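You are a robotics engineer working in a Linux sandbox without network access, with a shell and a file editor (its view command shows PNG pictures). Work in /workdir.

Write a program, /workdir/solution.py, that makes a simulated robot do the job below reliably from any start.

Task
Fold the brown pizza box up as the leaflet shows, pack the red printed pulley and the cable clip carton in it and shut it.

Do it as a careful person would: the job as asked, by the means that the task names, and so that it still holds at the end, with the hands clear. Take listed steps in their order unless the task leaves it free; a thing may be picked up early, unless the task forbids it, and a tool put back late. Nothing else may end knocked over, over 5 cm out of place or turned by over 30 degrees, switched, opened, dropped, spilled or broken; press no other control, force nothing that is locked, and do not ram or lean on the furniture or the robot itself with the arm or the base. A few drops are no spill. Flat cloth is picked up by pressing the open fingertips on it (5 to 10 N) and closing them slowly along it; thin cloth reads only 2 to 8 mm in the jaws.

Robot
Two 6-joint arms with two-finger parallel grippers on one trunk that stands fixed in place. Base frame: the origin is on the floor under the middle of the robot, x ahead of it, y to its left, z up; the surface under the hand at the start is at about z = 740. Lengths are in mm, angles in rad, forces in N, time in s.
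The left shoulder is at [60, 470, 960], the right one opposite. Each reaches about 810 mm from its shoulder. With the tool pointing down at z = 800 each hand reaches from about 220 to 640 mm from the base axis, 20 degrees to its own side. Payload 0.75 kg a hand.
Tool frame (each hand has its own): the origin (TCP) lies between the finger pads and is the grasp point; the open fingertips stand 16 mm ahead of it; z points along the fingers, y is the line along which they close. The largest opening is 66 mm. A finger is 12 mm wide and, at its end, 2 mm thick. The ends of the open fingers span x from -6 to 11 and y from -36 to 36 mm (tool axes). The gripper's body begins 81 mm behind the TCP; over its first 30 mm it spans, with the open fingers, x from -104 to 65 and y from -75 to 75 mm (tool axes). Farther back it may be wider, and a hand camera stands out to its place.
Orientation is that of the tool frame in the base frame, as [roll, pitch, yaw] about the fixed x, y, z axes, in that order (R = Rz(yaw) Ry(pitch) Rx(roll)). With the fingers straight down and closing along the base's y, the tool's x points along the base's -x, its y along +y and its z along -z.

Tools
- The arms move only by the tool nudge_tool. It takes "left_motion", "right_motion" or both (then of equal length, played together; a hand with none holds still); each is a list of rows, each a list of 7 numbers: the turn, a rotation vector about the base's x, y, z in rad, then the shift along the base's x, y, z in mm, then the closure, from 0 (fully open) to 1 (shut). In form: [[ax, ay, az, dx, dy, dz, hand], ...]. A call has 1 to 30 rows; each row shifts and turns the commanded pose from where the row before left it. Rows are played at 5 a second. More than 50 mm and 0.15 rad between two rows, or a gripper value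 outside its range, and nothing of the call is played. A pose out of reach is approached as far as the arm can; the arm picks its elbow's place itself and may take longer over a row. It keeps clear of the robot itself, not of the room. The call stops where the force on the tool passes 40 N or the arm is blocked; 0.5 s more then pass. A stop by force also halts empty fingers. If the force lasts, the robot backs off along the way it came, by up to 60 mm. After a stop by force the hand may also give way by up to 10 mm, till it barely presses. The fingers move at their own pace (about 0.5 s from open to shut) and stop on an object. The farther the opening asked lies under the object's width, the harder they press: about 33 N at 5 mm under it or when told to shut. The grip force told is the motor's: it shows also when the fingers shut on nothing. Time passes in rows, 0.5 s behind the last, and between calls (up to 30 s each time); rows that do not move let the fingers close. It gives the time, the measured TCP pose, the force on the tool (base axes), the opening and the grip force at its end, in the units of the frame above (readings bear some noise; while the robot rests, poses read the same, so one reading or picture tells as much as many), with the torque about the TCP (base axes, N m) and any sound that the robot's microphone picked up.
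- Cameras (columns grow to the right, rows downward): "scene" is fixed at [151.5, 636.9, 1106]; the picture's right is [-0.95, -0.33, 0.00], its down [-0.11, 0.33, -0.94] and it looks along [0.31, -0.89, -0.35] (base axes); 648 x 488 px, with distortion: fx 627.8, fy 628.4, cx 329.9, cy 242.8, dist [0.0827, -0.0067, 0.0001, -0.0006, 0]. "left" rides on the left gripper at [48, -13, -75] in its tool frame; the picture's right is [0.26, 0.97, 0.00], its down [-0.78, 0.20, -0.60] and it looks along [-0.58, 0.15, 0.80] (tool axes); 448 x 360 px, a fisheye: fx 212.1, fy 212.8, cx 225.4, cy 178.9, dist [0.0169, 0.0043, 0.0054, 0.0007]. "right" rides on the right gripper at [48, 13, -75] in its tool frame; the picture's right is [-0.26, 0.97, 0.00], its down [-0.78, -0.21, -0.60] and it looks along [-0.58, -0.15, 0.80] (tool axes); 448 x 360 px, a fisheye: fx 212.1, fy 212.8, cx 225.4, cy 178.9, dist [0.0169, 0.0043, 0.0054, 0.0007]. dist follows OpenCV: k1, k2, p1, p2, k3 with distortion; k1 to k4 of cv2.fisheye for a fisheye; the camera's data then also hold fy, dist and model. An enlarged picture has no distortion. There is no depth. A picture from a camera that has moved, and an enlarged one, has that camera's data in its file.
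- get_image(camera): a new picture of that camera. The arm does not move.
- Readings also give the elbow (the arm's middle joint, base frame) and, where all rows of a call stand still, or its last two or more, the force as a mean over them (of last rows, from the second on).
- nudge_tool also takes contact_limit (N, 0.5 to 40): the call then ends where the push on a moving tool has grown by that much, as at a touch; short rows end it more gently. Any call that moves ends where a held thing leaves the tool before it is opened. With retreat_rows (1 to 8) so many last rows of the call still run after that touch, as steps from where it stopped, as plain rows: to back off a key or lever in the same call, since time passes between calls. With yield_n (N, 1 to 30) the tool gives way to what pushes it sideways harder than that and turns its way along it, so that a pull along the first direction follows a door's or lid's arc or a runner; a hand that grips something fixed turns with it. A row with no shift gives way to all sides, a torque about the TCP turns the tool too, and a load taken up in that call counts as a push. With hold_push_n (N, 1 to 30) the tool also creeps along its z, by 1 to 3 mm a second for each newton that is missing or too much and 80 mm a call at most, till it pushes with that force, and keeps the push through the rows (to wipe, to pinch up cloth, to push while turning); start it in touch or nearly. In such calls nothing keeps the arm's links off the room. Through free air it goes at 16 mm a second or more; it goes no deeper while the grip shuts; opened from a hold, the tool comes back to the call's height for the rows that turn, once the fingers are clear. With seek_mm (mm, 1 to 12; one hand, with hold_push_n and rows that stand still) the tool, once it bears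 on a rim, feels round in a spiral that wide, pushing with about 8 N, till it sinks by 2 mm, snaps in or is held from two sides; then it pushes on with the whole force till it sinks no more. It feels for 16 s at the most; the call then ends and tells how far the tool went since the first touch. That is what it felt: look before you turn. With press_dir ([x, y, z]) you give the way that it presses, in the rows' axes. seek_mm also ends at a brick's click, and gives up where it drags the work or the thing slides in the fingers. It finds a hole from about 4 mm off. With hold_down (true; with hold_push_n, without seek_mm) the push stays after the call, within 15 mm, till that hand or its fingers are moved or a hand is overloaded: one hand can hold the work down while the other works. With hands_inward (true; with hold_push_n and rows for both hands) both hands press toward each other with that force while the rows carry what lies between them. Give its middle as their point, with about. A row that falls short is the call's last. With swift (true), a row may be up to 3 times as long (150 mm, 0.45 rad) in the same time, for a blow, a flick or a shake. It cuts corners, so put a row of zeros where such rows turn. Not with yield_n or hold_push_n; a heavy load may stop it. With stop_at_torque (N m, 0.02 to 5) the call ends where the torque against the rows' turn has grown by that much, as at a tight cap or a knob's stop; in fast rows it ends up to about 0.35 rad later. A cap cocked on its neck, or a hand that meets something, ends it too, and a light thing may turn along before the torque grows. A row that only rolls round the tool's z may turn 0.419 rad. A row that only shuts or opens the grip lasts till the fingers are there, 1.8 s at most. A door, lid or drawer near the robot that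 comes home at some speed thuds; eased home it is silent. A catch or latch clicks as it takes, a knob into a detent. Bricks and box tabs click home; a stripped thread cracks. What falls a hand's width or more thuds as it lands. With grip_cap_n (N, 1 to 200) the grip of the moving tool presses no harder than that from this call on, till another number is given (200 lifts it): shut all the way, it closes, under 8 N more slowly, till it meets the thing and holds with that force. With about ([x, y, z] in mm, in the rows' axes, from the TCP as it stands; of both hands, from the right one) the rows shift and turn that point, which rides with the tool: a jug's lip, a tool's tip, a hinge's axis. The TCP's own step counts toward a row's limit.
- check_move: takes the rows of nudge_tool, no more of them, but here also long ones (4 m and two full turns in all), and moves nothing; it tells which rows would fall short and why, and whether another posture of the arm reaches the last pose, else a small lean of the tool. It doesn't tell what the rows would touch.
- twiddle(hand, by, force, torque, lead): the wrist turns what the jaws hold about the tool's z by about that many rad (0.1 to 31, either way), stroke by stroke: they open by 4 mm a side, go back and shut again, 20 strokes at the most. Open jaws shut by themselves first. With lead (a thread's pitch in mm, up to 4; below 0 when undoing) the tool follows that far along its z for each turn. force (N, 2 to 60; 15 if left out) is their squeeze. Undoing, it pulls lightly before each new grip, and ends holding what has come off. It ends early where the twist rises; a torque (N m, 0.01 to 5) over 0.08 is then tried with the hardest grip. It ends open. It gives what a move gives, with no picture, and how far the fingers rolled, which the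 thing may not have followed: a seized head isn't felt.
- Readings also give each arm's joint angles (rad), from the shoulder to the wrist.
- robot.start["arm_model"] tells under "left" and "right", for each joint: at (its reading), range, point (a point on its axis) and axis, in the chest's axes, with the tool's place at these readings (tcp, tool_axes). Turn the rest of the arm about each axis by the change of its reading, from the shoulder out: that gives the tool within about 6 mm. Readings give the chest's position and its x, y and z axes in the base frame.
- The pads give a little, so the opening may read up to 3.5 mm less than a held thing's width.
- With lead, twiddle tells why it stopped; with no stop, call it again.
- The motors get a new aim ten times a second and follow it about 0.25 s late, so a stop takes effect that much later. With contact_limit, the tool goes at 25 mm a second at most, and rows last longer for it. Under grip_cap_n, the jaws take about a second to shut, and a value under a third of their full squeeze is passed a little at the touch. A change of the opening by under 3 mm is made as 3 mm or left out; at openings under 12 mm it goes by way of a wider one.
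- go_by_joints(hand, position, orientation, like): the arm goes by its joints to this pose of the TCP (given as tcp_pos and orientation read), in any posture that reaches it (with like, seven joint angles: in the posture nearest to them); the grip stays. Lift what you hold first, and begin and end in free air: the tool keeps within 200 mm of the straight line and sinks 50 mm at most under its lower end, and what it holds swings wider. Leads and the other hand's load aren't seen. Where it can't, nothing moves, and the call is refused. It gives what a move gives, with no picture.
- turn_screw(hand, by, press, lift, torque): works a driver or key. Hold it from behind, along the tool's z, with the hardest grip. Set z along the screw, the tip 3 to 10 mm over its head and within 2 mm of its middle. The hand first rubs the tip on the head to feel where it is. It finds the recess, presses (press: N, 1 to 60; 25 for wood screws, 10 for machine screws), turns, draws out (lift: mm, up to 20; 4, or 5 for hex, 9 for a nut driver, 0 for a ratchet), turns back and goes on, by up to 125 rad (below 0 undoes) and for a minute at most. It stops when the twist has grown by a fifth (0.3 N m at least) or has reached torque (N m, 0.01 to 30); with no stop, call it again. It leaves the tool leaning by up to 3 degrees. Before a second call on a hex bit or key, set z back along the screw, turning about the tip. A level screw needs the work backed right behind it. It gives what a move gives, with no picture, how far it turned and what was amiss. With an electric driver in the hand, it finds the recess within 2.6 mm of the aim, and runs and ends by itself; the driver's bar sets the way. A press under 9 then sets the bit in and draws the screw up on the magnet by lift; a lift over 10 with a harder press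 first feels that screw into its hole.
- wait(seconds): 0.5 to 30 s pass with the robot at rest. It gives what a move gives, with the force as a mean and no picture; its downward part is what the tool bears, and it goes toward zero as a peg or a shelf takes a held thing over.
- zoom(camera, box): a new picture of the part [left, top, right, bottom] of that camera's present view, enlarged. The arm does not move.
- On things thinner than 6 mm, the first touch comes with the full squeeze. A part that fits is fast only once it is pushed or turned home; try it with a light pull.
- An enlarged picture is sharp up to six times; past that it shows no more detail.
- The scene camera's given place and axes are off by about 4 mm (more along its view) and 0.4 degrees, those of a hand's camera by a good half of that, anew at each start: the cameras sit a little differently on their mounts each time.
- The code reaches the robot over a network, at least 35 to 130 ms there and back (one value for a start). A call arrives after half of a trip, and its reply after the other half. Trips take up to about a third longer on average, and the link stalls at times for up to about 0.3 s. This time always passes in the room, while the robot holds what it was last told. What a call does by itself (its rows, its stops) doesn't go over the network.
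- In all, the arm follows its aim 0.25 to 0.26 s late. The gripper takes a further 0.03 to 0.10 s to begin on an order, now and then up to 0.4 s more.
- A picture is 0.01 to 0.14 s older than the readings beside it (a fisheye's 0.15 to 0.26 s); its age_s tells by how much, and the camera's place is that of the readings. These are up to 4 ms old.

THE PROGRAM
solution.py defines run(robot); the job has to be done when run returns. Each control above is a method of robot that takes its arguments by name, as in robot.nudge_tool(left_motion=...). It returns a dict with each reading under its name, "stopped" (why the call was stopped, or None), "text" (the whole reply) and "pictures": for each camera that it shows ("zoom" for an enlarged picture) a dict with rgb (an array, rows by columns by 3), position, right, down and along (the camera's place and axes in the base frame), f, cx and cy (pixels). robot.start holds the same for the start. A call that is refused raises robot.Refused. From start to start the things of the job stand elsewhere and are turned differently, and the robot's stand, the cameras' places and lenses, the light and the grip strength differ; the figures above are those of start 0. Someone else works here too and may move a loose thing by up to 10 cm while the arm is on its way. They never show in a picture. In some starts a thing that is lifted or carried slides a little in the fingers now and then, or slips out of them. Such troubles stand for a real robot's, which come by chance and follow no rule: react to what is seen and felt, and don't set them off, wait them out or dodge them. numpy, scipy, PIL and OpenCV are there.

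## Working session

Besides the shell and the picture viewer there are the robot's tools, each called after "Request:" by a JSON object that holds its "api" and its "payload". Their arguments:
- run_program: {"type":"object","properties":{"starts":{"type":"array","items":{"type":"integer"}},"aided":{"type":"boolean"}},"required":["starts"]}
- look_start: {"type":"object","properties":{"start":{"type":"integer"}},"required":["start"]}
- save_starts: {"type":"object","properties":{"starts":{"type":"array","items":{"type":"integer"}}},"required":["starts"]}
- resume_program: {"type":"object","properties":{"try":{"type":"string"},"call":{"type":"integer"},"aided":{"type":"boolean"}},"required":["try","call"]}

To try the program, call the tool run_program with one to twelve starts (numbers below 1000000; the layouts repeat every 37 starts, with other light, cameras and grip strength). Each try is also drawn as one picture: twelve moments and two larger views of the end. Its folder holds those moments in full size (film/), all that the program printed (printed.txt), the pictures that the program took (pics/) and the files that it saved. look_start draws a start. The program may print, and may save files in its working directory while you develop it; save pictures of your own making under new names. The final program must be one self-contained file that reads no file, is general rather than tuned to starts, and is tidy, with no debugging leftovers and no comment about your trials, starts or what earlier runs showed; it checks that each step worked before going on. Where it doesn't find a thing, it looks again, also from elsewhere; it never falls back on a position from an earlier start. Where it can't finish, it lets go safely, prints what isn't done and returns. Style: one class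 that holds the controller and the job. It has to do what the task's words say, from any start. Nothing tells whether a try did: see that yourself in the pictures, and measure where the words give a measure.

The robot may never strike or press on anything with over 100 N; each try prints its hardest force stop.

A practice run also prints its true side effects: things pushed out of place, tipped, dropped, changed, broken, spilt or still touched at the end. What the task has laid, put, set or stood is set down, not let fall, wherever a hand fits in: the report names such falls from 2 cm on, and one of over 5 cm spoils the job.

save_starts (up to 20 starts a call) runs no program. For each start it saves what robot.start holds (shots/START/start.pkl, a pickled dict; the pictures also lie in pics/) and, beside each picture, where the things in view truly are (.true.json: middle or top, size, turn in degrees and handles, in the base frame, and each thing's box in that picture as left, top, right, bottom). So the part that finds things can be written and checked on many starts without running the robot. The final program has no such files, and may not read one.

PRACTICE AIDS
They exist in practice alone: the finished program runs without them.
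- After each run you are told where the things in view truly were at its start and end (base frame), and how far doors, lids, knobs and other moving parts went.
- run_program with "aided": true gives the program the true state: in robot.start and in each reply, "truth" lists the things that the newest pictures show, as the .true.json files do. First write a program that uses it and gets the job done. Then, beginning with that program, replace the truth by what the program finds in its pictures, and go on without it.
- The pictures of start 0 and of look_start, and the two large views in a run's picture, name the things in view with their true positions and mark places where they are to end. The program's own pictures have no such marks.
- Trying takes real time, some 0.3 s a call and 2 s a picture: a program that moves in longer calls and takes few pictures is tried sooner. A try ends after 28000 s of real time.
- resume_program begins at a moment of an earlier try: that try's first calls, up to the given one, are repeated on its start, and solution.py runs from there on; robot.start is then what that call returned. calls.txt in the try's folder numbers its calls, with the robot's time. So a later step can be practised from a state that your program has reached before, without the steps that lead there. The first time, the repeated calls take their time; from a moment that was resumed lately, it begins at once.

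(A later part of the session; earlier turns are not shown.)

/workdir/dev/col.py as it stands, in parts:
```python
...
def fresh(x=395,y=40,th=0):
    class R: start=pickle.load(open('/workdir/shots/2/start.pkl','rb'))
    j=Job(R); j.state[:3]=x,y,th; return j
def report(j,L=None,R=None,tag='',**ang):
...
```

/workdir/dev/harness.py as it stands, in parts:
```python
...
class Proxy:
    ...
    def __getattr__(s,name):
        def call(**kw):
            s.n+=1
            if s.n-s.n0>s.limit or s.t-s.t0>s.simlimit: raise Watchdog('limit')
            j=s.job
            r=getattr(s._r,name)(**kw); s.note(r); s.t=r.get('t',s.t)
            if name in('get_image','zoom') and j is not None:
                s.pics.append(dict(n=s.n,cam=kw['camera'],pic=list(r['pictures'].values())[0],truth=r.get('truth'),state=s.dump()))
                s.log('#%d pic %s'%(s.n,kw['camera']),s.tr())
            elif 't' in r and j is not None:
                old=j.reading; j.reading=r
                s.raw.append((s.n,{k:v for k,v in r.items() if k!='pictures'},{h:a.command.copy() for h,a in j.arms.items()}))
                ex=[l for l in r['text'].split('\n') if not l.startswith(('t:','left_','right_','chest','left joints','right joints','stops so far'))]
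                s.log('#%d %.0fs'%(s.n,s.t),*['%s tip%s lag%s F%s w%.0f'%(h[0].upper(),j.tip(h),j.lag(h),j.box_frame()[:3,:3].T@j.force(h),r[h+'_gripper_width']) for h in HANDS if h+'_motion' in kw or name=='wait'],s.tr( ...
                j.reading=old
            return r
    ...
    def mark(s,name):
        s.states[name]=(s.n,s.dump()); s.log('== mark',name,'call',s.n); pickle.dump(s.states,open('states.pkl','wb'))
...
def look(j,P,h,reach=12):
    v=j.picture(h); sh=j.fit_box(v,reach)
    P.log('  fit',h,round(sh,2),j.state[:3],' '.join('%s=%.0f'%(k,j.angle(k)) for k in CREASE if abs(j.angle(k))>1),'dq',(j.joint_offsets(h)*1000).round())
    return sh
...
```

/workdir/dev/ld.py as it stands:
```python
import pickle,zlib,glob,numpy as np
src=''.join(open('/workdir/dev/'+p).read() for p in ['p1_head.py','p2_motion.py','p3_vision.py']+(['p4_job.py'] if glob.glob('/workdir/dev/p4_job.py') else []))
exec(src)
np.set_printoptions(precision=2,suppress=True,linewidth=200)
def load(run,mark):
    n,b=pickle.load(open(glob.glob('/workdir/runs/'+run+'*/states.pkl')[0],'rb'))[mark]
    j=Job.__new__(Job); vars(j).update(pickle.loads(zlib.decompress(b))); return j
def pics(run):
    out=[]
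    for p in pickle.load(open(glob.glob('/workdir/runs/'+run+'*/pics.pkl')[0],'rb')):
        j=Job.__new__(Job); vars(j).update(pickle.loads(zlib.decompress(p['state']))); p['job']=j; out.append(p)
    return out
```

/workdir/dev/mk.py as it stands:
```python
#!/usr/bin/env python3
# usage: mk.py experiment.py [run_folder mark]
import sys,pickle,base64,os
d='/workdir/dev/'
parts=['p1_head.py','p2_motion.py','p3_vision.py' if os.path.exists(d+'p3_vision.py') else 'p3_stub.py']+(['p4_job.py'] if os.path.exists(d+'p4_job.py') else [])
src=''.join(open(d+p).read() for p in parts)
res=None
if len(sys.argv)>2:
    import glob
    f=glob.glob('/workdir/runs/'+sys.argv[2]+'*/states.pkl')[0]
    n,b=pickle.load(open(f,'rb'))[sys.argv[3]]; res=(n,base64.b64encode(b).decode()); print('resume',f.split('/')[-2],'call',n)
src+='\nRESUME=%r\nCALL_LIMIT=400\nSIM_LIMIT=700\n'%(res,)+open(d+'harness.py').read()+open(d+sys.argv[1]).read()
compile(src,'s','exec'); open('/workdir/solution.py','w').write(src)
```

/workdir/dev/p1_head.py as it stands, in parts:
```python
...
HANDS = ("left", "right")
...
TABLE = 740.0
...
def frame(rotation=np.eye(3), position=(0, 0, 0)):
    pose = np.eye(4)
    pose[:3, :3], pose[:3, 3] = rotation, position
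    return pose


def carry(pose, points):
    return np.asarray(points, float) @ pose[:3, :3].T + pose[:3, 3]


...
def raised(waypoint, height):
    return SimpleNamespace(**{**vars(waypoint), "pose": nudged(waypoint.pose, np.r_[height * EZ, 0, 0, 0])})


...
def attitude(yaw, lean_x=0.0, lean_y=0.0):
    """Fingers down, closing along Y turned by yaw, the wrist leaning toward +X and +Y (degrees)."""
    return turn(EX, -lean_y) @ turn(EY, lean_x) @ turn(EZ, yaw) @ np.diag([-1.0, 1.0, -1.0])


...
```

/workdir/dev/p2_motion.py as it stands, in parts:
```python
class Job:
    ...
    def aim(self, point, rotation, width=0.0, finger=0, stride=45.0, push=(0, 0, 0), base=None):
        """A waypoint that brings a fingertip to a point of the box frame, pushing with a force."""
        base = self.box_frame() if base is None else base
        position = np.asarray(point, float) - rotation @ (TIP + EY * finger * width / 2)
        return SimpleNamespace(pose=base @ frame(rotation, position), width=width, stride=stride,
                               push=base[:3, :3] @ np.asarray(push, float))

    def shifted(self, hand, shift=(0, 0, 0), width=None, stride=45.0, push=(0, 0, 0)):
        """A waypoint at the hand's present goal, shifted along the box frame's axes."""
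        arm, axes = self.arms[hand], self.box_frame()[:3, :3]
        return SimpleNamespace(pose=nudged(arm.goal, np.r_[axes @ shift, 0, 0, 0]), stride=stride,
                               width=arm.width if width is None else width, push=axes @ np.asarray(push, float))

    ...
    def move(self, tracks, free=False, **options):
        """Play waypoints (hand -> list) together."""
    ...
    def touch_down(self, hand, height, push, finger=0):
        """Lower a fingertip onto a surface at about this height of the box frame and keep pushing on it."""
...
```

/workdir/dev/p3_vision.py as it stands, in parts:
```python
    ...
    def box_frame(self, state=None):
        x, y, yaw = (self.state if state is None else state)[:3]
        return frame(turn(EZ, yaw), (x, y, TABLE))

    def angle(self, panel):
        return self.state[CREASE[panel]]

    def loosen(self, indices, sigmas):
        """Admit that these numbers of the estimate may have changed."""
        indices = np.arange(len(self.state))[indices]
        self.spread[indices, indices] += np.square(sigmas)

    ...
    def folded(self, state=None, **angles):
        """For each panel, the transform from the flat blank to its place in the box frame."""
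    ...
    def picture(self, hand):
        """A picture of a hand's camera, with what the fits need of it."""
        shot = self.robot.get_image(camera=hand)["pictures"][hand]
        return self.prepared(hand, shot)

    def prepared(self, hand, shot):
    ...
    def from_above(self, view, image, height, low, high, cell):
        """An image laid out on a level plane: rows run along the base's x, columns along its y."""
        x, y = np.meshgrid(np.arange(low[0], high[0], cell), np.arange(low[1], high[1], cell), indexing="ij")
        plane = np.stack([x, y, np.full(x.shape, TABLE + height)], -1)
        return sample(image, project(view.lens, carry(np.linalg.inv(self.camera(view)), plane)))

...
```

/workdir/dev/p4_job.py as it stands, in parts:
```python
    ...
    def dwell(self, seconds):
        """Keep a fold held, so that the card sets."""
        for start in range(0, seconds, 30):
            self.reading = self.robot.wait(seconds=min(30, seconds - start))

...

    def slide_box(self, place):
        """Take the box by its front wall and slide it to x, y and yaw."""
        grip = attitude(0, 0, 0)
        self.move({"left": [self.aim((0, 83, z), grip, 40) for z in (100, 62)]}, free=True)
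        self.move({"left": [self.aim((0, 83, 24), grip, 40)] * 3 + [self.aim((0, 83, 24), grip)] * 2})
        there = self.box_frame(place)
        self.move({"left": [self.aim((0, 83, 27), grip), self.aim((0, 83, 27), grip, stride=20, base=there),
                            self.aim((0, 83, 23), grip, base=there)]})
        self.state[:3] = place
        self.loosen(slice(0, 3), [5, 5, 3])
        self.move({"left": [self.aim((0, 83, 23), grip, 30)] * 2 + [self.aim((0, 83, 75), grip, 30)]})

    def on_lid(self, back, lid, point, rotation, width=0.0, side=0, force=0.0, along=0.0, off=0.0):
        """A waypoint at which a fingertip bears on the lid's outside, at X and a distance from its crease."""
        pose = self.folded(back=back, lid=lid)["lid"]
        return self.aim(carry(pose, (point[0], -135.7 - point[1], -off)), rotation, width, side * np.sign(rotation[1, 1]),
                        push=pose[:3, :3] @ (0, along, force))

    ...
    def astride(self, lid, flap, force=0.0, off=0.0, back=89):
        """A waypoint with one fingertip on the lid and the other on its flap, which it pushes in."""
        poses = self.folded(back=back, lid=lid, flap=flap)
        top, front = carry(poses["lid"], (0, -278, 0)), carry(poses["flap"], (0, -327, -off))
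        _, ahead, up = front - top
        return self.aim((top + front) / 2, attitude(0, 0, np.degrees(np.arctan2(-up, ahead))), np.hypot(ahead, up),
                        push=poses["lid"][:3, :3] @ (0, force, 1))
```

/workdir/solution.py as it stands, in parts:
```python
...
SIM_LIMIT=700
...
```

```bash
cd /workdir/dev; cat > e28.py <<'EOF'
CALL_LIMIT=200; SIM_LIMIT=460
def experiment(j,P):
    L=attitude(0,0,50)
    j.move({'left':[j.aim((0,80,90),L),j.aim((0,80,62),L)]},free=True)
    j.touch_down('left',52,12)
    def on(b,l,f=0,al=0,off=0,s=80):
        return j.on_lid(b,l,(0,s),attitude(0,0,-60),0,0,f,al,off)
    b,l=j.angle('back'),j.angle('lid')
    j.move({'right':[on(b,l,s=190,off=60),on(b,l,s=110,off=40),on(b,l,off=10)]},free=True)
    j.move({'right':[on(b,l,2,-1) for b,l in ((55,18),(65,22),(75,26),(85,30),(90,35))]},free=True)
    j.move({'right':[on(b,l,2,-1) for b,l in ((90,42),(90,50),(90,56))]},free=True)
    F=j.angle('flap')
    j.move({'left':[j.shifted('left'),j.aim((0,125,70),L),j.aim((0,130,170),attitude(0,0,25),44),raised(j.astride(57,F,off=3),20)]},free=True)
    j.picture('left')
    j.move({'left':[j.astride(l,F,off=3) for l in (57,60,64,66)]},free=True); j.picture('left')
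    R=attitude(0,0,-45)
    j.move({'right':[on(90,56,off=15),j.aim((0,-100,90),attitude(0,0,-55)),j.aim((0,-108,46),R)]},free=True); j.picture('left')
    j.move({'right':[j.aim((0,-88,46),R,stride=6,push=(0,1,0))]}); j.picture('left')
    P.mark('backstop')
    for l,f,force in ((67,65,1),(68,80,2),(69,95,2),(71,106,2.5),(76,106,2.5),(79.5,104,2.5)):
        j.move({'left':[j.astride(l,f,force)],'right':[j.shifted('right',push=(0,1+force,0))]}); j.picture('left')
    P.mark('tucked')
    def top(l,lean,w,push=1): return j.aim(carry(j.folded(back=89,lid=l)['lid'],(0,-278,0)),attitude(0,0,lean),w,-1,stride=6,push=(0,0,-push))
    j.move({'left':[top(80,40,35),top(81,30,39),top(82,20,43),top(83,10,43),top(84,0,40)],'right':[j.shifted('right',push=(0,1,0))]}); j.picture('left')
    j.move({'left':[top(85,0,36),top(86,0,33),top(87,0,30),top(88,0,30,4)]}); j.picture('left')
    j.move({'left':[j.aim((0,54,51.7),attitude(0,0,0),30,-1,stride=5,push=(0,0,-10))]*2}); j.picture('left')
    P.mark('shut')
    j.dwell(10)
    j.move({'left':[j.shifted('left'),j.shifted('left',(0,0,8),stride=4),j.aim((0,90,150),attitude(0,0,20),30)]}); j.picture('left')
    j.move({'right':[j.aim((0,-110,50),R),j.aim((0,-140,150),R)]})
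    j.picture('left'); j.dwell(20); j.picture('left'); j.picture('right')
EOF
./mk.py e28.py 052 ready
```

```text
resume 052_start10 call 266
```

Request:
{"api": "resume_program", "payload": {"try": "052_start10", "call": 266, "aided": true}}

```text
start 10: the program ran to its end; ended at 577 s after 40 calls; force stops 0; side effects: none; picture: runs/055_start10/film.png
truly, at the start (base frame, mm): brown pizza box middle [323.0, -103.0, 741.0], turned 148.0 degrees; red printed pulley middle [548.0, 37.0, 748.0], turned 163.0 degrees; brown pizza box inside top [322.0, -105.0, 743.0], turned 148.0 degrees; cable clip carton middle [538.0, -215.0, 748.0], turned -80.0 degrees; brown pizza box right front ear middle [292.0, 48.0, 741.0], turned to -0.0 degrees (shut 90.0, open 0.0); brown pizza box inner wall middle [411.0, 38.0, 741.0], turned to -0.0 degrees (shut 90.0, open 0.0); brown pizza box wall top middle [396.0, 15.0, 741.0], turned to -0.0 degrees (shut 90.0, open 0.0); brown pizza box front wall middle [381.0, -9.0, 741.0], turned to -0.0 degrees (shut 90.0, open 0.0); brown pizza box left back ear middle [354.0, -253.0, 741.0], turned to 0.0 degrees (shut 90.0, open 0.0); brown pizza box left side middle [413.0, -159.0, 741.0], turned to -0.0 degrees (shut 90.0, open 0.0); brown pizza box back wall middle [264.0, -198.0, 741.0], turned to -0.0 degrees (shut 90.0, open 0.0); brown pizza box right side middle [233.0, -47.0, 741.0], turned to 0.0 degrees (shut 90.0, open 0.0); brown pizza box left front ear middle [472.0, -64.0, 741.0], turned to -0.0 degrees (shut 90.0, open 0.0); brown pizza box left lid wing middle [288.0, -341.0, 741.0], turned to 0.0 degrees (shut 90.0, open 0.0); brown pizza box lid middle [208.0, -288.0, 741.0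], turned to -0.0 degrees (shut 90.0, open 0.0); red scrap tray middle [455.0, 295.0, 754.0], turned -90.0 degrees
truly, at the end (base frame, mm): red printed pulley middle [548.0, 37.0, 748.0], turned 163.0 degrees; brown pizza box inside top [371.0, 70.0, 743.0], turned -179.0 degrees; cable clip carton middle [538.0, -215.0, 748.0], turned -80.0 degrees; brown pizza box wall top middle [370.0, 155.0, 791.0], turned to 82.8 degrees (shut 90.0, open 0.0); brown pizza box inner wall middle [370.0, 151.0, 767.0], turned to 96.3 degrees (shut 90.0, open 0.0); brown pizza box front wall middle [370.0, 158.0, 766.0], turned to 89.5 degrees (shut 90.0, open 0.0); brown pizza box lid flap middle [370.0, 146.0, 764.0], turned to 85.1 degrees (shut 90.0, open 0.0); brown pizza box lid middle [371.0, 64.0, 787.0], turned to 94.7 degrees (shut 90.0, open 0.0); brown pizza box back wall middle [372.0, -16.0, 766.0], turned to 87.6 degrees (shut 90.0, open 0.0); brown pizza box left side middle [453.0, 73.0, 766.0], turned to 89.7 degrees (shut 90.0, open 0.0); brown pizza box right lid wing middle [298.0, 65.0, 768.0], turned to 102.1 degrees (shut 90.0, open 0.0); brown pizza box right side middle [289.0, 70.0, 766.0], turned to 89.7 degrees (shut 90.0, open 0.0); red scrap tray middle [455.0, 295.0, 754.0], turned -90.0 degrees; black thumb nut middle [440.0, 438.0, 804.0], turned -90.0 degrees; big white gear middle [440.0, 500.0, 808.0], turned -90.0 degrees; green bearing cover middle [440.0, 500.0, 791.0], turned -90.0 degrees
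truly, parts that move: brown pizza box right front ear turns from 90 (shut) to 0 (open) degrees: -0 at the start, -0 to 89.6 on the way, 89.6 at the end; brown pizza box inner wall turns from 90 (shut) to 0 (open) degrees: -0 at the start, -0 to 96.6 on the way, 96.3 at the end; brown pizza box wall top turns from 90 (shut) to 0 (open) degrees: -0 at the start, -0 to 82.8 on the way, 82.8 at the end; brown pizza box front wall turns from 90 (shut) to 0 (open) degrees: -0 at the start, -0 to 89.8 on the way, 89.5 at the end; brown pizza box left back ear turns from 90 (shut) to 0 (open) degrees: 0 at the start, 0 to 93 on the way, 93 at the end; brown pizza box left side turns from 90 (shut) to 0 (open) degrees: -0 at the start, -0 to 89.7 on the way, 89.7 at the end; brown pizza box back wall turns from 90 (shut) to 0 (open) degrees: -0 at the start, -0 to 90.6 on the way, 87.6 at the end; brown pizza box right side turns from 90 (shut) to 0 (open) degrees: 0 at the start, 0 to 89.7 on the way, 89.7 at the end
```

```bash
cd /workdir; ./lp 055 | sed -n '8,60p' | cut -c1-200
```

```text
#273 525s L tip[-1.3 53.1 151.9] lag[-1.3 0.1 -2.2] F[-4.3 4.3 -0.5] w47
#274 pic left b[375 67] 0 nBE=93.5 BW=90.6 LID=58.8 nW=102.4 FL=51.2
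#275 527s L tip[2.1 66.1 109.6] lag[2 1.8 -1.5] F[4.8 -4.5 -1.2] w47
#276 pic left b[375 66] 0 nBE=93.5 BW=90.6 LID=65.1 nW=102.4 FL=51.8
#277 529s R tip[4.5 -110.2 47.2] lag[4.3 -2.3 1.2] F[-2.9 -2.3 1.3] w0
#278 pic left b[375 66] 0 nBE=93.5 BW=90.6 LID=65.1 nW=102.4 FL=51.8
#279 530s R tip[-0.5 -87.9 45.1] lag[-0.4 0.1 -0.9] F[-3 -4.2 1.7] w0
#280 pic left b[375 66] 0 nBE=93.5 BW=90.6 LID=65.0 nW=102.4 FL=51.8
== mark backstop call 280
#281 531s L tip[0.4 63.5 104.1] lag[0.3 0.6 -0.2] F[4.6 -1.7 0] w43 R tip[-0.3 -87.5 44.8] lag[-0.3 0.5 -1.2] F[-2.2 -3.9 1.8] w0
#282 pic left b[374 63] 0 nBE=93.5 BW=90.5 LID=67.2 nW=102.4 FL=66.4
#283 532s L tip[-0.3 61.9 99.4] lag[-0.3 0.8 0.3] F[4.4 -0.7 0.7] w39 R tip[-0.4 -88.1 44.4] lag[-0.4 -0.1 -1.6] F[-2.6 -5.8 1.8] w0
#284 pic left b[374 63] 0 nBE=93.5 BW=90.2 LID=68.5 nW=102.4 FL=84.0
#285 534s L tip[0.1 59.4 95.4] lag[0.1 0.9 0.5] F[0.7 4.2 3.5] w36 R tip[-0.3 -88.1 44.3] lag[-0.3 -0.1 -1.7] F[-2.4 -5.5 1.9] w0
#286 pic left b[374 64] 0 nBE=93.4 BW=89.6 LID=70.3 nW=102.4 FL=101.7
#287 535s L tip[0.3 60 89.8] lag[0.3 2.6 0.6] F[0.2 2.4 2.5] w32 R tip[-0 -88.2 44.3] lag[-0.1 -0.1 -1.7] F[-2.4 -6.3 2] w0
#288 pic left b[375 64] 0 nBE=93.4 BW=89.3 LID=72.5 nW=102.4 FL=112.1
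#289 536s L tip[0 61.1 77.9] lag[-0.1 0.9 1.5] F[1.2 2.7 2.9] w32 R tip[0.1 -88.2 44.2] lag[0 -0.2 -1.8] F[-2.8 -5.1 1.3] w0
#290 pic left b[375 64] 0 nBE=93.4 BW=89.4 LID=77.2 nW=102.4 FL=115.7
#291 537s L tip[-0.6 62.7 68.7] lag[-0.7 0.7 1.3] F[0.6 2.2 1.4] w32 R tip[0.1 -88.1 44.2] lag[0 -0.1 -1.8] F[-2.4 -4.3 1.9] w0
#292 pic left b[374 64] 0 nBE=93.4 BW=89.2 LID=80.8 nW=102.4 FL=114.9
== mark tucked call 292
#293 539s L tip[-1.7 72.5 70.8] lag[-1.8 -1 1.8] F[-3.7 2.8 1.5] w40 R tip[0.3 -87.8 44.2] lag[0.3 0.3 -1.8] F[-1.7 -1.6 1.8] w0
#294 pic left b[373 68] 1 nBE=89.3 BW=86.9 LID=85.7 nW=102.3 FL=91.1
#295 541s L tip[0.2 69.4 59] lag[0.1 -0.1 -0.2] F[0 0.5 3.5] w30
#296 pic left b[373 70] 1 nBE=89.4 BW=87.3 LID=90.4 nW=102.1 FL=88.8
#297 542s L tip[-2.5 71.1 48] lag[-2.5 2 -3.7] F[0.2 1.2 10.6] w30
#298 pic left b[371 71] 1 nBE=90.3 BW=88.1 LID=94.2 nW=102.1 FL=85.6
== mark shut call 298
#299 553s L tip[-2.5 70.7 47.9] lag[-2.4 1.6 -3.8] F[-1.1 2 11] w30 R tip[0.4 -87.4 43.7] lag[0.4 0.7 -2.3] F[-0.1 0 1.5] w0
#300 555s L tip[0.4 89.2 152.1] lag[0.4 -0.8 2.1] F[3.7 -3.4 -1.4] w30
#301 pic left b[371 71] 1 nBE=89.7 BW=87.6 LID=94.7 nW=102.1 FL=85.1
#302 556s R tip[3.7 -146 146.2] lag[3.6 -5.8 -3.6] F[2.8 2.6 -2.1] w0
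#303 pic left b[371 71] 1 nBE=89.7 BW=87.6 LID=94.7 nW=102.1 FL=85.1
#304 577s L tip[-0.7 89.7 154.4] lag[-0.7 -0.2 4.3] F[2 -1.7 -0.9] w30 R tip[2.8 -146.6 148.6] lag[2.7 -6.5 -1.3] F[1.5 2 -1] w0
#305 pic left b[371 71] 1 nBE=89.7 BW=87.6 LID=94.7 nW=102.1 FL=85.1
#306 pic right b[371 71] 1 nBE=89.7 BW=87.6 LID=94.7 nW=102.1 FL=85.1
09:05:55
```

View /workdir/runs/055_start10/film.png

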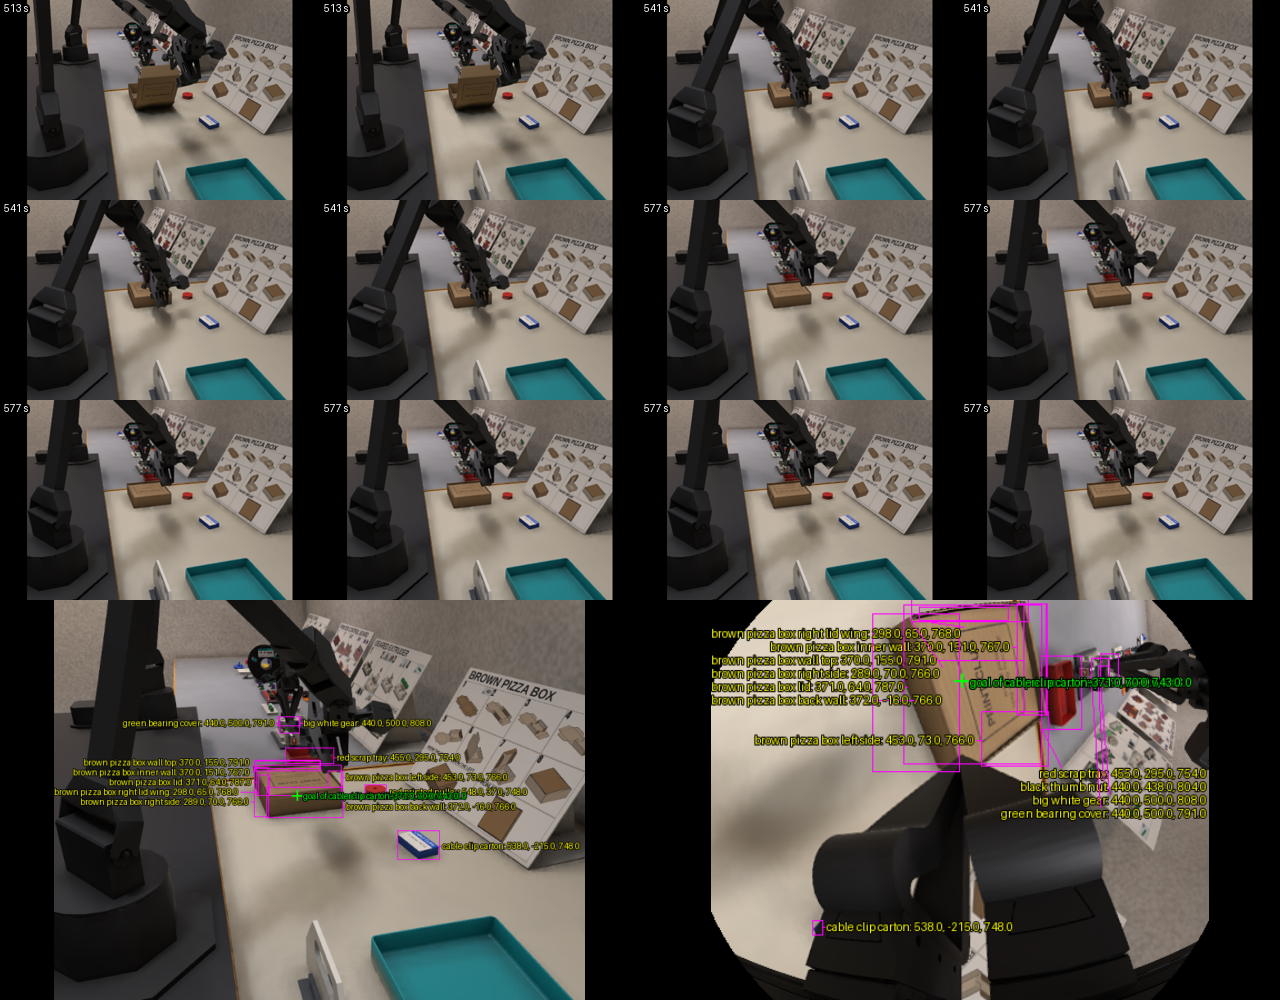

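```bash
cd /workdir/dev
cat > t7.py <<'EOF'
from col import *
j=fresh(340,30,-90)
for h in HANDS: print(j.arms[h].limits.T, j.arms[h].home)
tray=dict(front=90,rim=85,inner=95,near_wall=89,far_wall=89,near_front_ear=90,far_front_ear=90,near_back_ear=93,far_back_ear=93,near_wing=102,far_wing=102,flap=52,back=44,lid=17)
W=frame(position=(0,0,TABLE))
for yaw in (0,-45,-90,-135,-179,45,90,135):
    report(j,j.aim((500,150,10),attitude(yaw),60,base=W),None,'y%d'%yaw,**tray)
    report(j,None,j.aim((500,-120,10),attitude(yaw),60,base=W),'y%d'%yaw,**tray)
report(j,j.aim((0,83,24),attitude(0,-12,0)),None,'slide',**tray)
for yaw in (0,90,-90,180):
  for X,Y in ((0,-30),(0,35)):
    report(j,j.aim((X,Y,6),attitude(yaw,-10,0),56),None,'put %d %d'%(yaw,Y),**tray)
    report(j,None,j.aim((X,Y,6),attitude(yaw,10,0),56),'put %d %d'%(yaw,Y),**tray)
EOF
python t7.py; python - <<'EOF'
import json,glob
for n in (0,):
    for f in sorted(glob.glob('/workdir/shots/%d/pics/*.true.json'%n)):
        d=json.load(open(f))
        for t in (d if isinstance(d,list) else d.get('things',d)):
            if 'pulley' in t['name'] or 'carton' in t['name']: print(f[-25:],t)
EOF
```

```text
[[-3.05 -1.82  0.03 -3.05 -1.83 -3.05]
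 [ 3.05  1.22  3.11  3.05  2.2   3.05]] [ 0.46  0.2   1.6  -0.    1.36  0.45]
[[-3.05 -1.82  0.03 -3.05 -1.83 -3.05]
 [ 3.05  1.22  3.11  3.05  2.2   3.05]] [-0.6   0.06  1.77 -0.    1.35 -0.6 ]
y0 | l q[0.6 0.9 1.1 0.  1.1 0.6] reach 547 minx 258 z 92 card(45, cam, front)
y0 | r q[0.7 1.  0.9 0.  1.2 0.7] reach 565 minx 258 z 92 card(60, cam, front)
y-45 | l q[ 0.6  0.9  1.1 -0.   1.1 -0.2] reach 548 minx 257 z 92 card(53, rail, front)
y-45 | r q[0.7 1.  1.  0.  1.2 1.4] reach 563 minx 257 z 92 card(57, cam, front)
y-90 | l q[ 0.6  0.9  1.1 -0.   1.1 -0.9] reach 546 minx 256 z 92 card(53, rail, near wall)
y-90 | r q[0.7 1.  1.  0.  1.2 2.2] reach 560 minx 256 z 92 card(67, rail, far wall)
y-135 | l q[ 0.6  0.9  1.1 -0.   1.1 -1.7] reach 543 minx 254 z 92 card(68, rail, front)
y-135 | r q[0.7 1.  1.  0.  1.2 3. ] reach 558 minx 254 z 92 card(58, rail, front)
y-179 | l q[ 0.6  0.9  1.1 -0.   1.1 -2.5] reach 541 minx 253 z 92 card(65, rail, front)
y-179 | r q[ 0.7  1.   1.  -0.   1.2  3.8] LIM reach 559 minx 253 z 92 card(64, rail, rim)
y45 | l q[0.6 0.9 1.1 0.  1.1 1.4] reach 545 minx 257 z 92 card(51, cam, front)
y45 | r q[ 0.7  1.   0.9 -0.   1.2 -0.1] reach 566 minx 257 z 92 card(59, rail, front)
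y90 | l q[0.6 0.9 1.1 0.  1.1 2.2] reach 542 minx 255 z 92 card(54, rail, front)
y90 | r q[ 0.7  1.   0.9 -0.   1.2 -0.9] reach 565 minx 256 z 92 card(62, rail, far wall)
y135 | l q[0.6 0.9 1.1 0.  1.1 3. ] reach 540 minx 254 z 92 card(53, rail, front)
y135 | r q[ 0.7  1.   1.  -0.   1.2 -1.7] reach 562 minx 254 z 92 card(78, bracket, rim)
slide | l q[ 0.8  0.9  1.1  0.2  1.  -0.8] reach 540 minx 211 z 92 card(41, cam, inner)
put 0 -30 | l q[ 1.   0.7  1.5  0.1  0.8 -0.6] reach 477 minx 153 z 76 card(27, rail, near wing)
put 0 -30 | r q[1.1 0.9 1.3 0.1 0.9 2.6] reach 522 minx 153 z 91 card(17, rail, far wing)
put 0 35 | l q[ 0.9  0.8  1.3  0.1  0.9 -0.7] reach 514 minx 187 z 76 card(27, cam, near wall)
put 0 35 | r q[1.  1.  1.  0.1 1.  2.5] reach 556 minx 187 z 91 card(40, rail, rim)
put 90 -30 | l q[1.  0.7 1.5 0.1 0.8 0.9] reach 476 minx 155 z 85 card(35, rail, near wall)
put 90 -30 | r q[1.1 0.9 1.2 0.1 0.9 1. ] reach 528 minx 155 z 85 card(35, rail, far wall)
put 90 35 | l q[0.9 0.8 1.3 0.1 0.9 0.8] reach 514 minx 190 z 85 card(35, rail, near wall)
put 90 35 | r q[1.  1.  1.  0.1 1.  0.9] reach 562 minx 189 z 85 card(35, rail, far wall)
put -90 -30 | l q[ 1.   0.7  1.6  0.1  0.7 -2.2] reach 472 minx 150 z 82 card(16, bracket, near wing)
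put -90 -30 | r q[1.1 0.9 1.2 0.1 0.9 4.2] LIM reach 524 minx 150 z 82 card(16, bracket, far wing)
put -90 35 | l q[ 0.9  0.8  1.3  0.1  0.9 -2.3] reach 509 minx 185 z 82 card(31, cam, rim)
put -90 35 | r q[1.  1.  1.  0.1 1.  4.1] LIM reach 557 minx 185 z 82 card(31, cam, rim)
put 180 -30 | l q[1.  0.7 1.6 0.1 0.7 2.5] reach 470 minx 153 z 91 card(17, rail, near wing)
put 180 -30 | r q[ 1.1  0.9  1.2  0.1  0.9 -0.6] reach 529 minx 152 z 76 card(27, rail, far wing)
put 180 35 | l q[0.9 0.8 1.3 0.1 0.9 2.4] reach 508 minx 188 z 91 card(40, rail, rim)
put 180 35 | r q[ 1.   1.   1.   0.1  1.  -0.6] reach 563 minx 187 z 76 card(27, cam, far wall)
0/pics/000_left.true.json {'name': 'red printed pulley', 'centre': [580.0, 16.0, 748.0], 'size': [48.0, 48.0, 17.0], 'yaw': 78.0, 'tilt': 0, 'foot_top_z': [740.0, 757.0], 'box': [141, 185, 168, 211]}
0/pics/000_left.true.json {'name': 'cable clip carton', 'centre': [602.0, -98.0, 748.0], 'size': [70.0, 42.0, 17.0], 'yaw': 87.0, 'tilt': 0, 'foot_top_z': [740.0, 757.0]}
/pics/000_right.true.json {'name': 'red printed pulley', 'centre': [580.0, 16.0, 748.0], 'size': [48.0, 48.0, 17.0], 'yaw': 78.0, 'tilt': 0, 'foot_top_z': [740.0, 757.0]}
/pics/000_right.true.json {'name': 'cable clip carton', 'centre': [602.0, -98.0, 748.0], 'size': [70.0, 42.0, 17.0], 'yaw': 87.0, 'tilt': 0, 'foot_top_z': [740.0, 757.0], 'box': [271, 179, 302, 200]}
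/pics/000_scene.true.json {'name': 'red printed pulley', 'centre': [580.0, 16.0, 748.0], 'size': [48.0, 48.0, 17.0], 'yaw': 78.0, 'tilt': 0, 'foot_top_z': [740.0, 757.0], 'box': [151, 298, 191, 327]}
/pics/000_scene.true.json {'name': 'cable clip carton', 'centre': [602.0, -98.0, 748.0], 'size': [70.0, 42.0, 17.0], 'yaw': 87.0, 'tilt': 0, 'foot_top_z': [740.0, 757.0], 'box': [175, 261, 227, 294]}
```

```bash
cd /workdir/dev; python - <<'EOF'
s=open('p4_job.py').read()
a=s.index("    def slide_box(self, place):"); b=s.index("    def on_lid(")
s=s[:a]+'''    def slide_box(self, place):
        """Take the box by its front wall and slide it to x, y and yaw."""
        grip, start = attitude(0), self.state[:3].copy()
        self.move({"left": [self.aim((0, 83, z), grip, 40) for z in (100, 62)]}, free=True)
        self.move({"left": [self.aim((0, 83, 24), grip, 40)] * 3 + [self.aim((0, 83, 24), grip)] * 2})
        count = int(np.linalg.norm((place - start) * (1, 1, 3)) / 20) + 2
        stages = [self.box_frame(stage) for stage in np.linspace(start, place, count)]
        self.move({"left": [self.aim((0, 83, 27), grip, base=stage) for stage in stages]
                   + [self.aim((0, 83, 23), grip, base=stages[-1])]})
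        self.state[:3] = place
        self.loosen(slice(0, 3), [5, 5, 3])
        self.move({"left": [self.aim((0, 83, 23), grip, 30)] * 2 + [self.aim((0, 83, 75), grip, 30)]})

'''+s[b:]
open('p4_job.py','w').write(s)
EOF
cat > e29.py <<'EOF'
CALL_LIMIT=200; SIM_LIMIT=460
def experiment(j,P):
    W=frame(position=(0,0,TABLE))
    j.move({'right':[j.aim((440,-300,200),attitude(0,0,-30),66,base=W)]},free=True)
    j.slide_box((340,30,-90))
    j.move({'left':[j.aim((0,110,130),attitude(0,-15,0),66)]},free=True)
    look(j,P,'left',20)
    P.mark('turned')
    j.move({'left':[j.aim((520,170,150),attitude(-90,-20,10),66,base=W)],'right':[j.aim((520,-170,150),attitude(90,-20,-10),66,base=W)]},free=True)
    look(j,P,'left'); look(j,P,'right')
    j.move({'left':[j.aim((560,100,150),attitude(-40,-35,25),66,base=W)],'right':[j.aim((560,-150,150),attitude(40,-35,-25),66,base=W)]},free=True)
    look(j,P,'left'); look(j,P,'right')
    j.move({'left':[j.aim((548,37,70),attitude(-40,-25,22),66,base=W)],'right':[j.aim((538,-215,70),attitude(100,-5,0),66,base=W)]},free=True)
    look(j,P,'left'); look(j,P,'right')
EOF
./mk.py e29.py 052 ready
```

```text
resume 052_start10 call 266
```

Request:
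{"api": "resume_program", "payload": {"try": "052_start10", "call": 266, "aided": true}}

```text
start 10: the program ran to its end; ended at 535 s after 16 calls; force stops 0; side effects: none; picture: runs/056_start10/film.png
truly, at the start (base frame, mm): brown pizza box middle [323.0, -103.0, 741.0], turned 148.0 degrees; red printed pulley middle [548.0, 37.0, 748.0], turned 163.0 degrees; brown pizza box inside top [322.0, -105.0, 743.0], turned 148.0 degrees; cable clip carton middle [538.0, -215.0, 748.0], turned -80.0 degrees; brown pizza box right front ear middle [292.0, 48.0, 741.0], turned to -0.0 degrees (shut 90.0, open 0.0); brown pizza box inner wall middle [411.0, 38.0, 741.0], turned to -0.0 degrees (shut 90.0, open 0.0); brown pizza box wall top middle [396.0, 15.0, 741.0], turned to -0.0 degrees (shut 90.0, open 0.0); brown pizza box front wall middle [381.0, -9.0, 741.0], turned to -0.0 degrees (shut 90.0, open 0.0); brown pizza box left back ear middle [354.0, -253.0, 741.0], turned to 0.0 degrees (shut 90.0, open 0.0); brown pizza box left side middle [413.0, -159.0, 741.0], turned to -0.0 degrees (shut 90.0, open 0.0); brown pizza box back wall middle [264.0, -198.0, 741.0], turned to -0.0 degrees (shut 90.0, open 0.0); brown pizza box right side middle [233.0, -47.0, 741.0], turned to 0.0 degrees (shut 90.0, open 0.0); brown pizza box left front ear middle [472.0, -64.0, 741.0], turned to -0.0 degrees (shut 90.0, open 0.0); brown pizza box left lid wing middle [288.0, -341.0, 741.0], turned to 0.0 degrees (shut 90.0, open 0.0); brown pizza box lid middle [208.0, -288.0, 741.0], turned to -0.0 degrees (shut 90.0, open 0.0); red scrap tray middle [455.0, 295.0, 754.0], turned -90.0 degrees
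truly, at the end (base frame, mm): brown pizza box middle [334.0, 32.0, 741.0], turned 90.0 degrees; red printed pulley middle [548.0, 37.0, 748.0], turned 163.0 degrees; cable clip carton middle [538.0, -215.0, 748.0], turned -80.0 degrees; brown pizza box wall top middle [418.0, 31.0, 791.0], turned to 82.4 degrees (shut 90.0, open 0.0); brown pizza box front wall middle [421.0, 31.0, 766.0], turned to 89.5 degrees (shut 90.0, open 0.0); brown pizza box inner wall middle [414.0, 31.0, 767.0], turned to 96.7 degrees (shut 90.0, open 0.0); brown pizza box right side middle [335.0, 114.0, 766.0], turned to 88.9 degrees (shut 90.0, open 0.0); brown pizza box left side middle [334.0, -50.0, 766.0], turned to 88.9 degrees (shut 90.0, open 0.0); leaflet middle [759.0, -114.0, 873.0], turned -84.0 degrees; red scrap tray middle [455.0, 295.0, 754.0], turned -90.0 degrees; brown pizza box right back ear middle [253.0, 87.0, 766.0], turned to 93.5 degrees (shut 90.0, open 0.0); brown pizza box left back ear middle [252.0, -22.0, 767.0], turned to 92.9 degrees (shut 90.0, open 0.0); brown pizza box back wall middle [230.0, 32.0, 758.0], turned to 42.7 degrees (shut 90.0, open 0.0); brown pizza box right lid wing middle [184.0, 106.0, 857.0], turned to 102.4 degrees (shut 90.0, open 0.0); brown pizza box left lid wing middle [183.0, -40.0, 857.0], turned to 102.3 degrees (shut 90.0, open 0.0); brown pizza box lid middle [169.0, 33.0, 844.0], turned to 15.9 degrees (shut 90.0, open 0.0)
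truly, parts that move: brown pizza box right front ear turns from 90 (shut) to 0 (open) degrees: -0 at the start, -0 to 89.6 on the way, 89.6 at the end; brown pizza box inner wall turns from 90 (shut) to 0 (open) degrees: -0 at the start, -0 to 97.7 on the way, 96.7 at the end; brown pizza box wall top turns from 90 (shut) to 0 (open) degrees: -0 at the start, -0 to 83 on the way, 82.4 at the end; brown pizza box front wall turns from 90 (shut) to 0 (open) degrees: -0 at the start, -0 to 89.7 on the way, 89.5 at the end; brown pizza box left back ear turns from 90 (shut) to 0 (open) degrees: 0 at the start, 0 to 93 on the way, 92.9 at the end; brown pizza box left side turns from 90 (shut) to 0 (open) degrees: -0 at the start, -0 to 88.9 on the way, 88.9 at the end; brown pizza box back wall turns from 90 (shut) to 0 (open) degrees: -0 at the start, -0 to 42.9 on the way, 42.7 at the end; brown pizza box right side turns from 90 (shut) to 0 (open) degrees: 0 at the start, 0 to 88.9 on the way, 88.9 at the end
```

```bash
cd /workdir; ./lp 056 | cut -c1-170; cd dev; cat > mont.py <<'EOF'
#!/usr/bin/env python3
# mont.py run [indices] -> /tmp/m.png with the estimate drawn
import sys
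from ld import *
ps=pics(sys.argv[1]); sel=[int(a) for a in sys.argv[2:]]
ps=[p for p in ps if p['n'] in sel] if sel else ps
ims=[]
for p in ps[:12]:
    im=np.ascontiguousarray(p['pic']['rgb'][...,::-1]); cv2.putText(im,'%d %s'%(p['n'],p['cam']),(5,18),0,0.6,(0,255,255),2); ims.append(im)
while len(ims)%3: ims.append(ims[0]*0)
cv2.imwrite('/tmp/m.png',np.vstack([np.hstack(ims[i:i+3]) for i in range(0,len(ims),3)]))
EOF
chmod +x mont.py; ./mont.py 056
```

```text
056_start10
#267 514s R tip[59.5 -362.5 200.7] lag[0.5 -1 0.8] F[-4.7 -1.2 -1.2] w66
#268 516s L tip[-1.9 81.4 62] lag[-2 -1.6 0] F[0.7 -0.4 2.2] w40
#269 518s L tip[-3 83.4 22.2] lag[-3 0.3 -1.8] F[-0.1 -0.8 6.8] w8
#270 522s L tip[44.3 -27.5 22.4] lag[2.1 3.9 -0.7] F[-6.5 8.8 6.6] w8
#271 524s L tip[-2.1 81.8 64.5] lag[-1.9 -0.8 -10.5] F[0.6 0.6 -3] w30
#272 526s L tip[-2.5 112.8 119.9] lag[-2.1 3.4 -10.1] F[7 7.6 -0.8] w66
#273 pic left b[334 32] -90 nBE=93.5 fBE=92.9 BW=42.7 LID=15.9 nW=102.4 fW=102.3
 fit left 0.98 [341.2 28.8 -89.7] front=89 rim=82 inner=97 back=43 lid=16 flap=51 near wall=89 near front ear=90 near back ear=94 near wing=102 far wall=89 far front ear=
== mark turned call 273
#274 529s L tip[-143.9 181.7 144.2] lag[-3.4 2.9 -5.6] F[3.3 6 -0.9] w66 R tip[197.2 176.1 146.8] lag[-2.3 -1.4 -3] F[2.6 -3.7 0.4] w66
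#275 pic left b[334 32] -90 nBE=93.5 BW=42.7 nW=102.4
 fit left 1.0 [341.5 29.3 -90] front=89 rim=82 inner=97 back=43 lid=16 flap=51 near wall=89 near front ear=90 near back ear=94 near wing=102 far wall=89 far front ear=90 
#276 pic right b[334 32] -90 nBE=93.5 fBE=92.9 BW=42.7 nW=102.4
 fit right 1.0 [341.5 29.2 -90] front=89 rim=82 inner=97 back=43 lid=16 flap=51 near wall=89 near front ear=90 near back ear=94 near wing=102 far wall=89 far front ear=90
#277 532s L tip[-66.6 215.4 150.8] lag[4 -3 0.7] F[-3.1 -3.5 1.3] w66 R tip[176.7 216.7 148.1] lag[-2.2 -2 -2] F[-0.2 1.1 2.2] w66
#278 pic left b[334 32] -90 nBE=93.5 fBE=92.9 BW=42.7 LID=15.9 nW=102.4 FL=51.2
 fit left 0.0 [341.5 29.2 -90] front=89 rim=82 inner=97 back=43 lid=16 flap=51 near wall=89 near front ear=90 near back ear=94 near wing=102 far wall=89 far front ear=90 
#279 pic right b[334 32] -90 nBE=93.5 BW=42.7 LID=15.9 nW=102.4 FL=51.2
 fit right 0.0 [341.5 29.2 -90] front=89 rim=82 inner=97 back=43 lid=16 flap=51 near wall=89 near front ear=90 near back ear=94 near wing=102 far wall=89 far front ear=90
#280 535s L tip[-7.1 203.6 67.9] lag[0.9 -2.9 -2.1] F[-5.2 -4.6 1.4] w66 R tip[246.8 196.8 69.7] lag[2.5 0.4 -0.3] F[3.3 -6.5 0.4] w66
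#281 pic left b[334 32] -90 nBE=93.5 BW=42.7 LID=15.9 nW=102.4 FL=51.2
 fit left 0.0 [341.5 29.2 -90] front=89 rim=82 inner=97 back=43 lid=16 flap=51 near wall=89 near front ear=90 near back ear=94 near wing=102 far wall=89 far front ear=90 
#282 pic right b[334 32] -90 nBE=93.5 BW=42.7 LID=15.9 nW=102.4 FL=51.2
 fit right 0.97 [341.6 29.3 -90.1] front=89 rim=82 inner=97 back=43 lid=16 flap=51 near wall=89 near front ear=90 near back ear=94 near wing=102 far wall=89 far front ear
09:10:42
```

View /tmp/m.png

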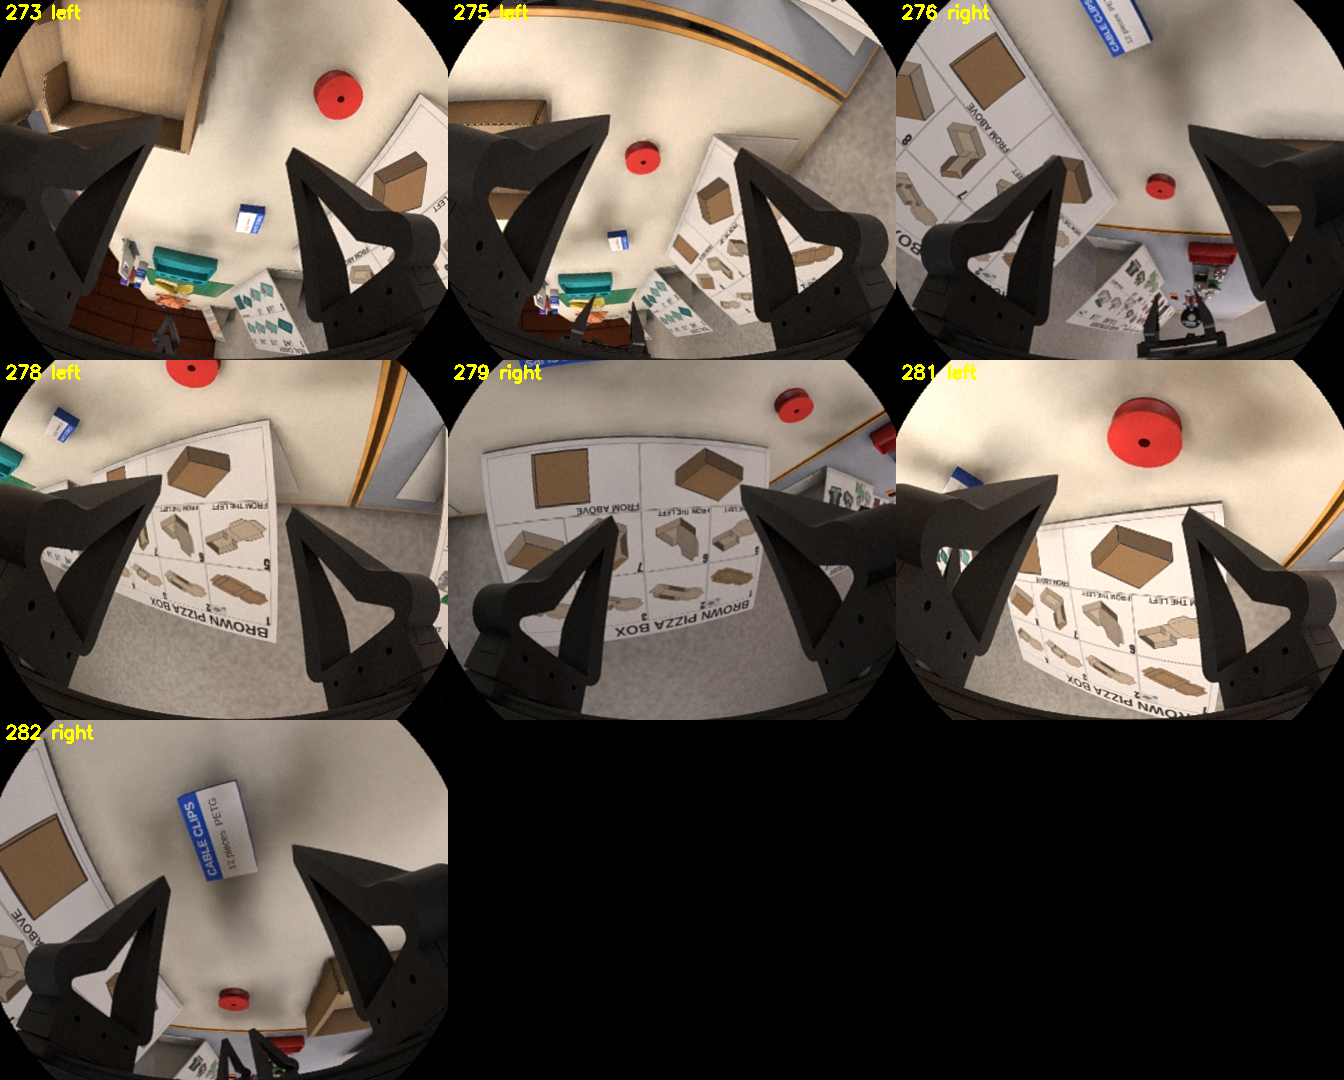

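```bash
cd /workdir/dev; cat > t8.py <<'EOF'
from ld import *
import json
tiles=[]
for n in range(20):
    st=pickle.load(open('/workdir/shots/%d/start.pkl'%n,'rb'))
    row=[]
    for key in ('carton','pulley'):
        best=None
        for cam in ('left','right','scene'):
            d=json.load(open('/workdir/shots/%d/pics/000_%s.true.json'%(n,cam)))
            for t in (d if isinstance(d,list) else d.get('things',d)):
                if t['name'] in('cable clip carton','red printed pulley') and key in t['name'] and 'box' in t:
                    l,u,r,b=t['box']; a=(r-l)*(b-u)*(1 if cam!='scene' else .1)
                    if best is None or a>best[0]: best=(a,cam,t['box'])
        if best is None: row.append(np.zeros((110,110,3),np.uint8)); continue
        l,u,r,b=best[2]; c=((l+r)//2,(u+b)//2); h=int(max(r-l,b-u)*.9)
        im=cv2.getRectSubPix(st['pictures'][best[1]]['rgb'],(2*h,2*h),c); row.append(cv2.resize(im,(110,110)))
    tiles.append(np.hstack(row))
top=np.vstack([np.hstack(tiles[i:i+5]) for i in range(0,20,5)])
p=[p for p in pics('056') if p['n']==282][0]; j=p['job']; v=j.prepared('right',p['pic'])
im=j.from_above(v,p['pic']['rgb'],17,(500,-265),(590,-165),0.25)
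ch=j.from_above(v,v.brown,17,(500,-265),(590,-165),0.25)
bot=np.hstack([im,np.repeat(np.clip(128+ch*250,0,255).astype(np.uint8)[...,None],3,2)]); bot=np.pad(bot,((0,0),(0,top.shape[1]-bot.shape[1]),(0,0)))
cv2.imwrite('/tmp/m.png',np.vstack([top,bot])[...,::-1])
EOF
python t8.py
```

```text
(no output)
```

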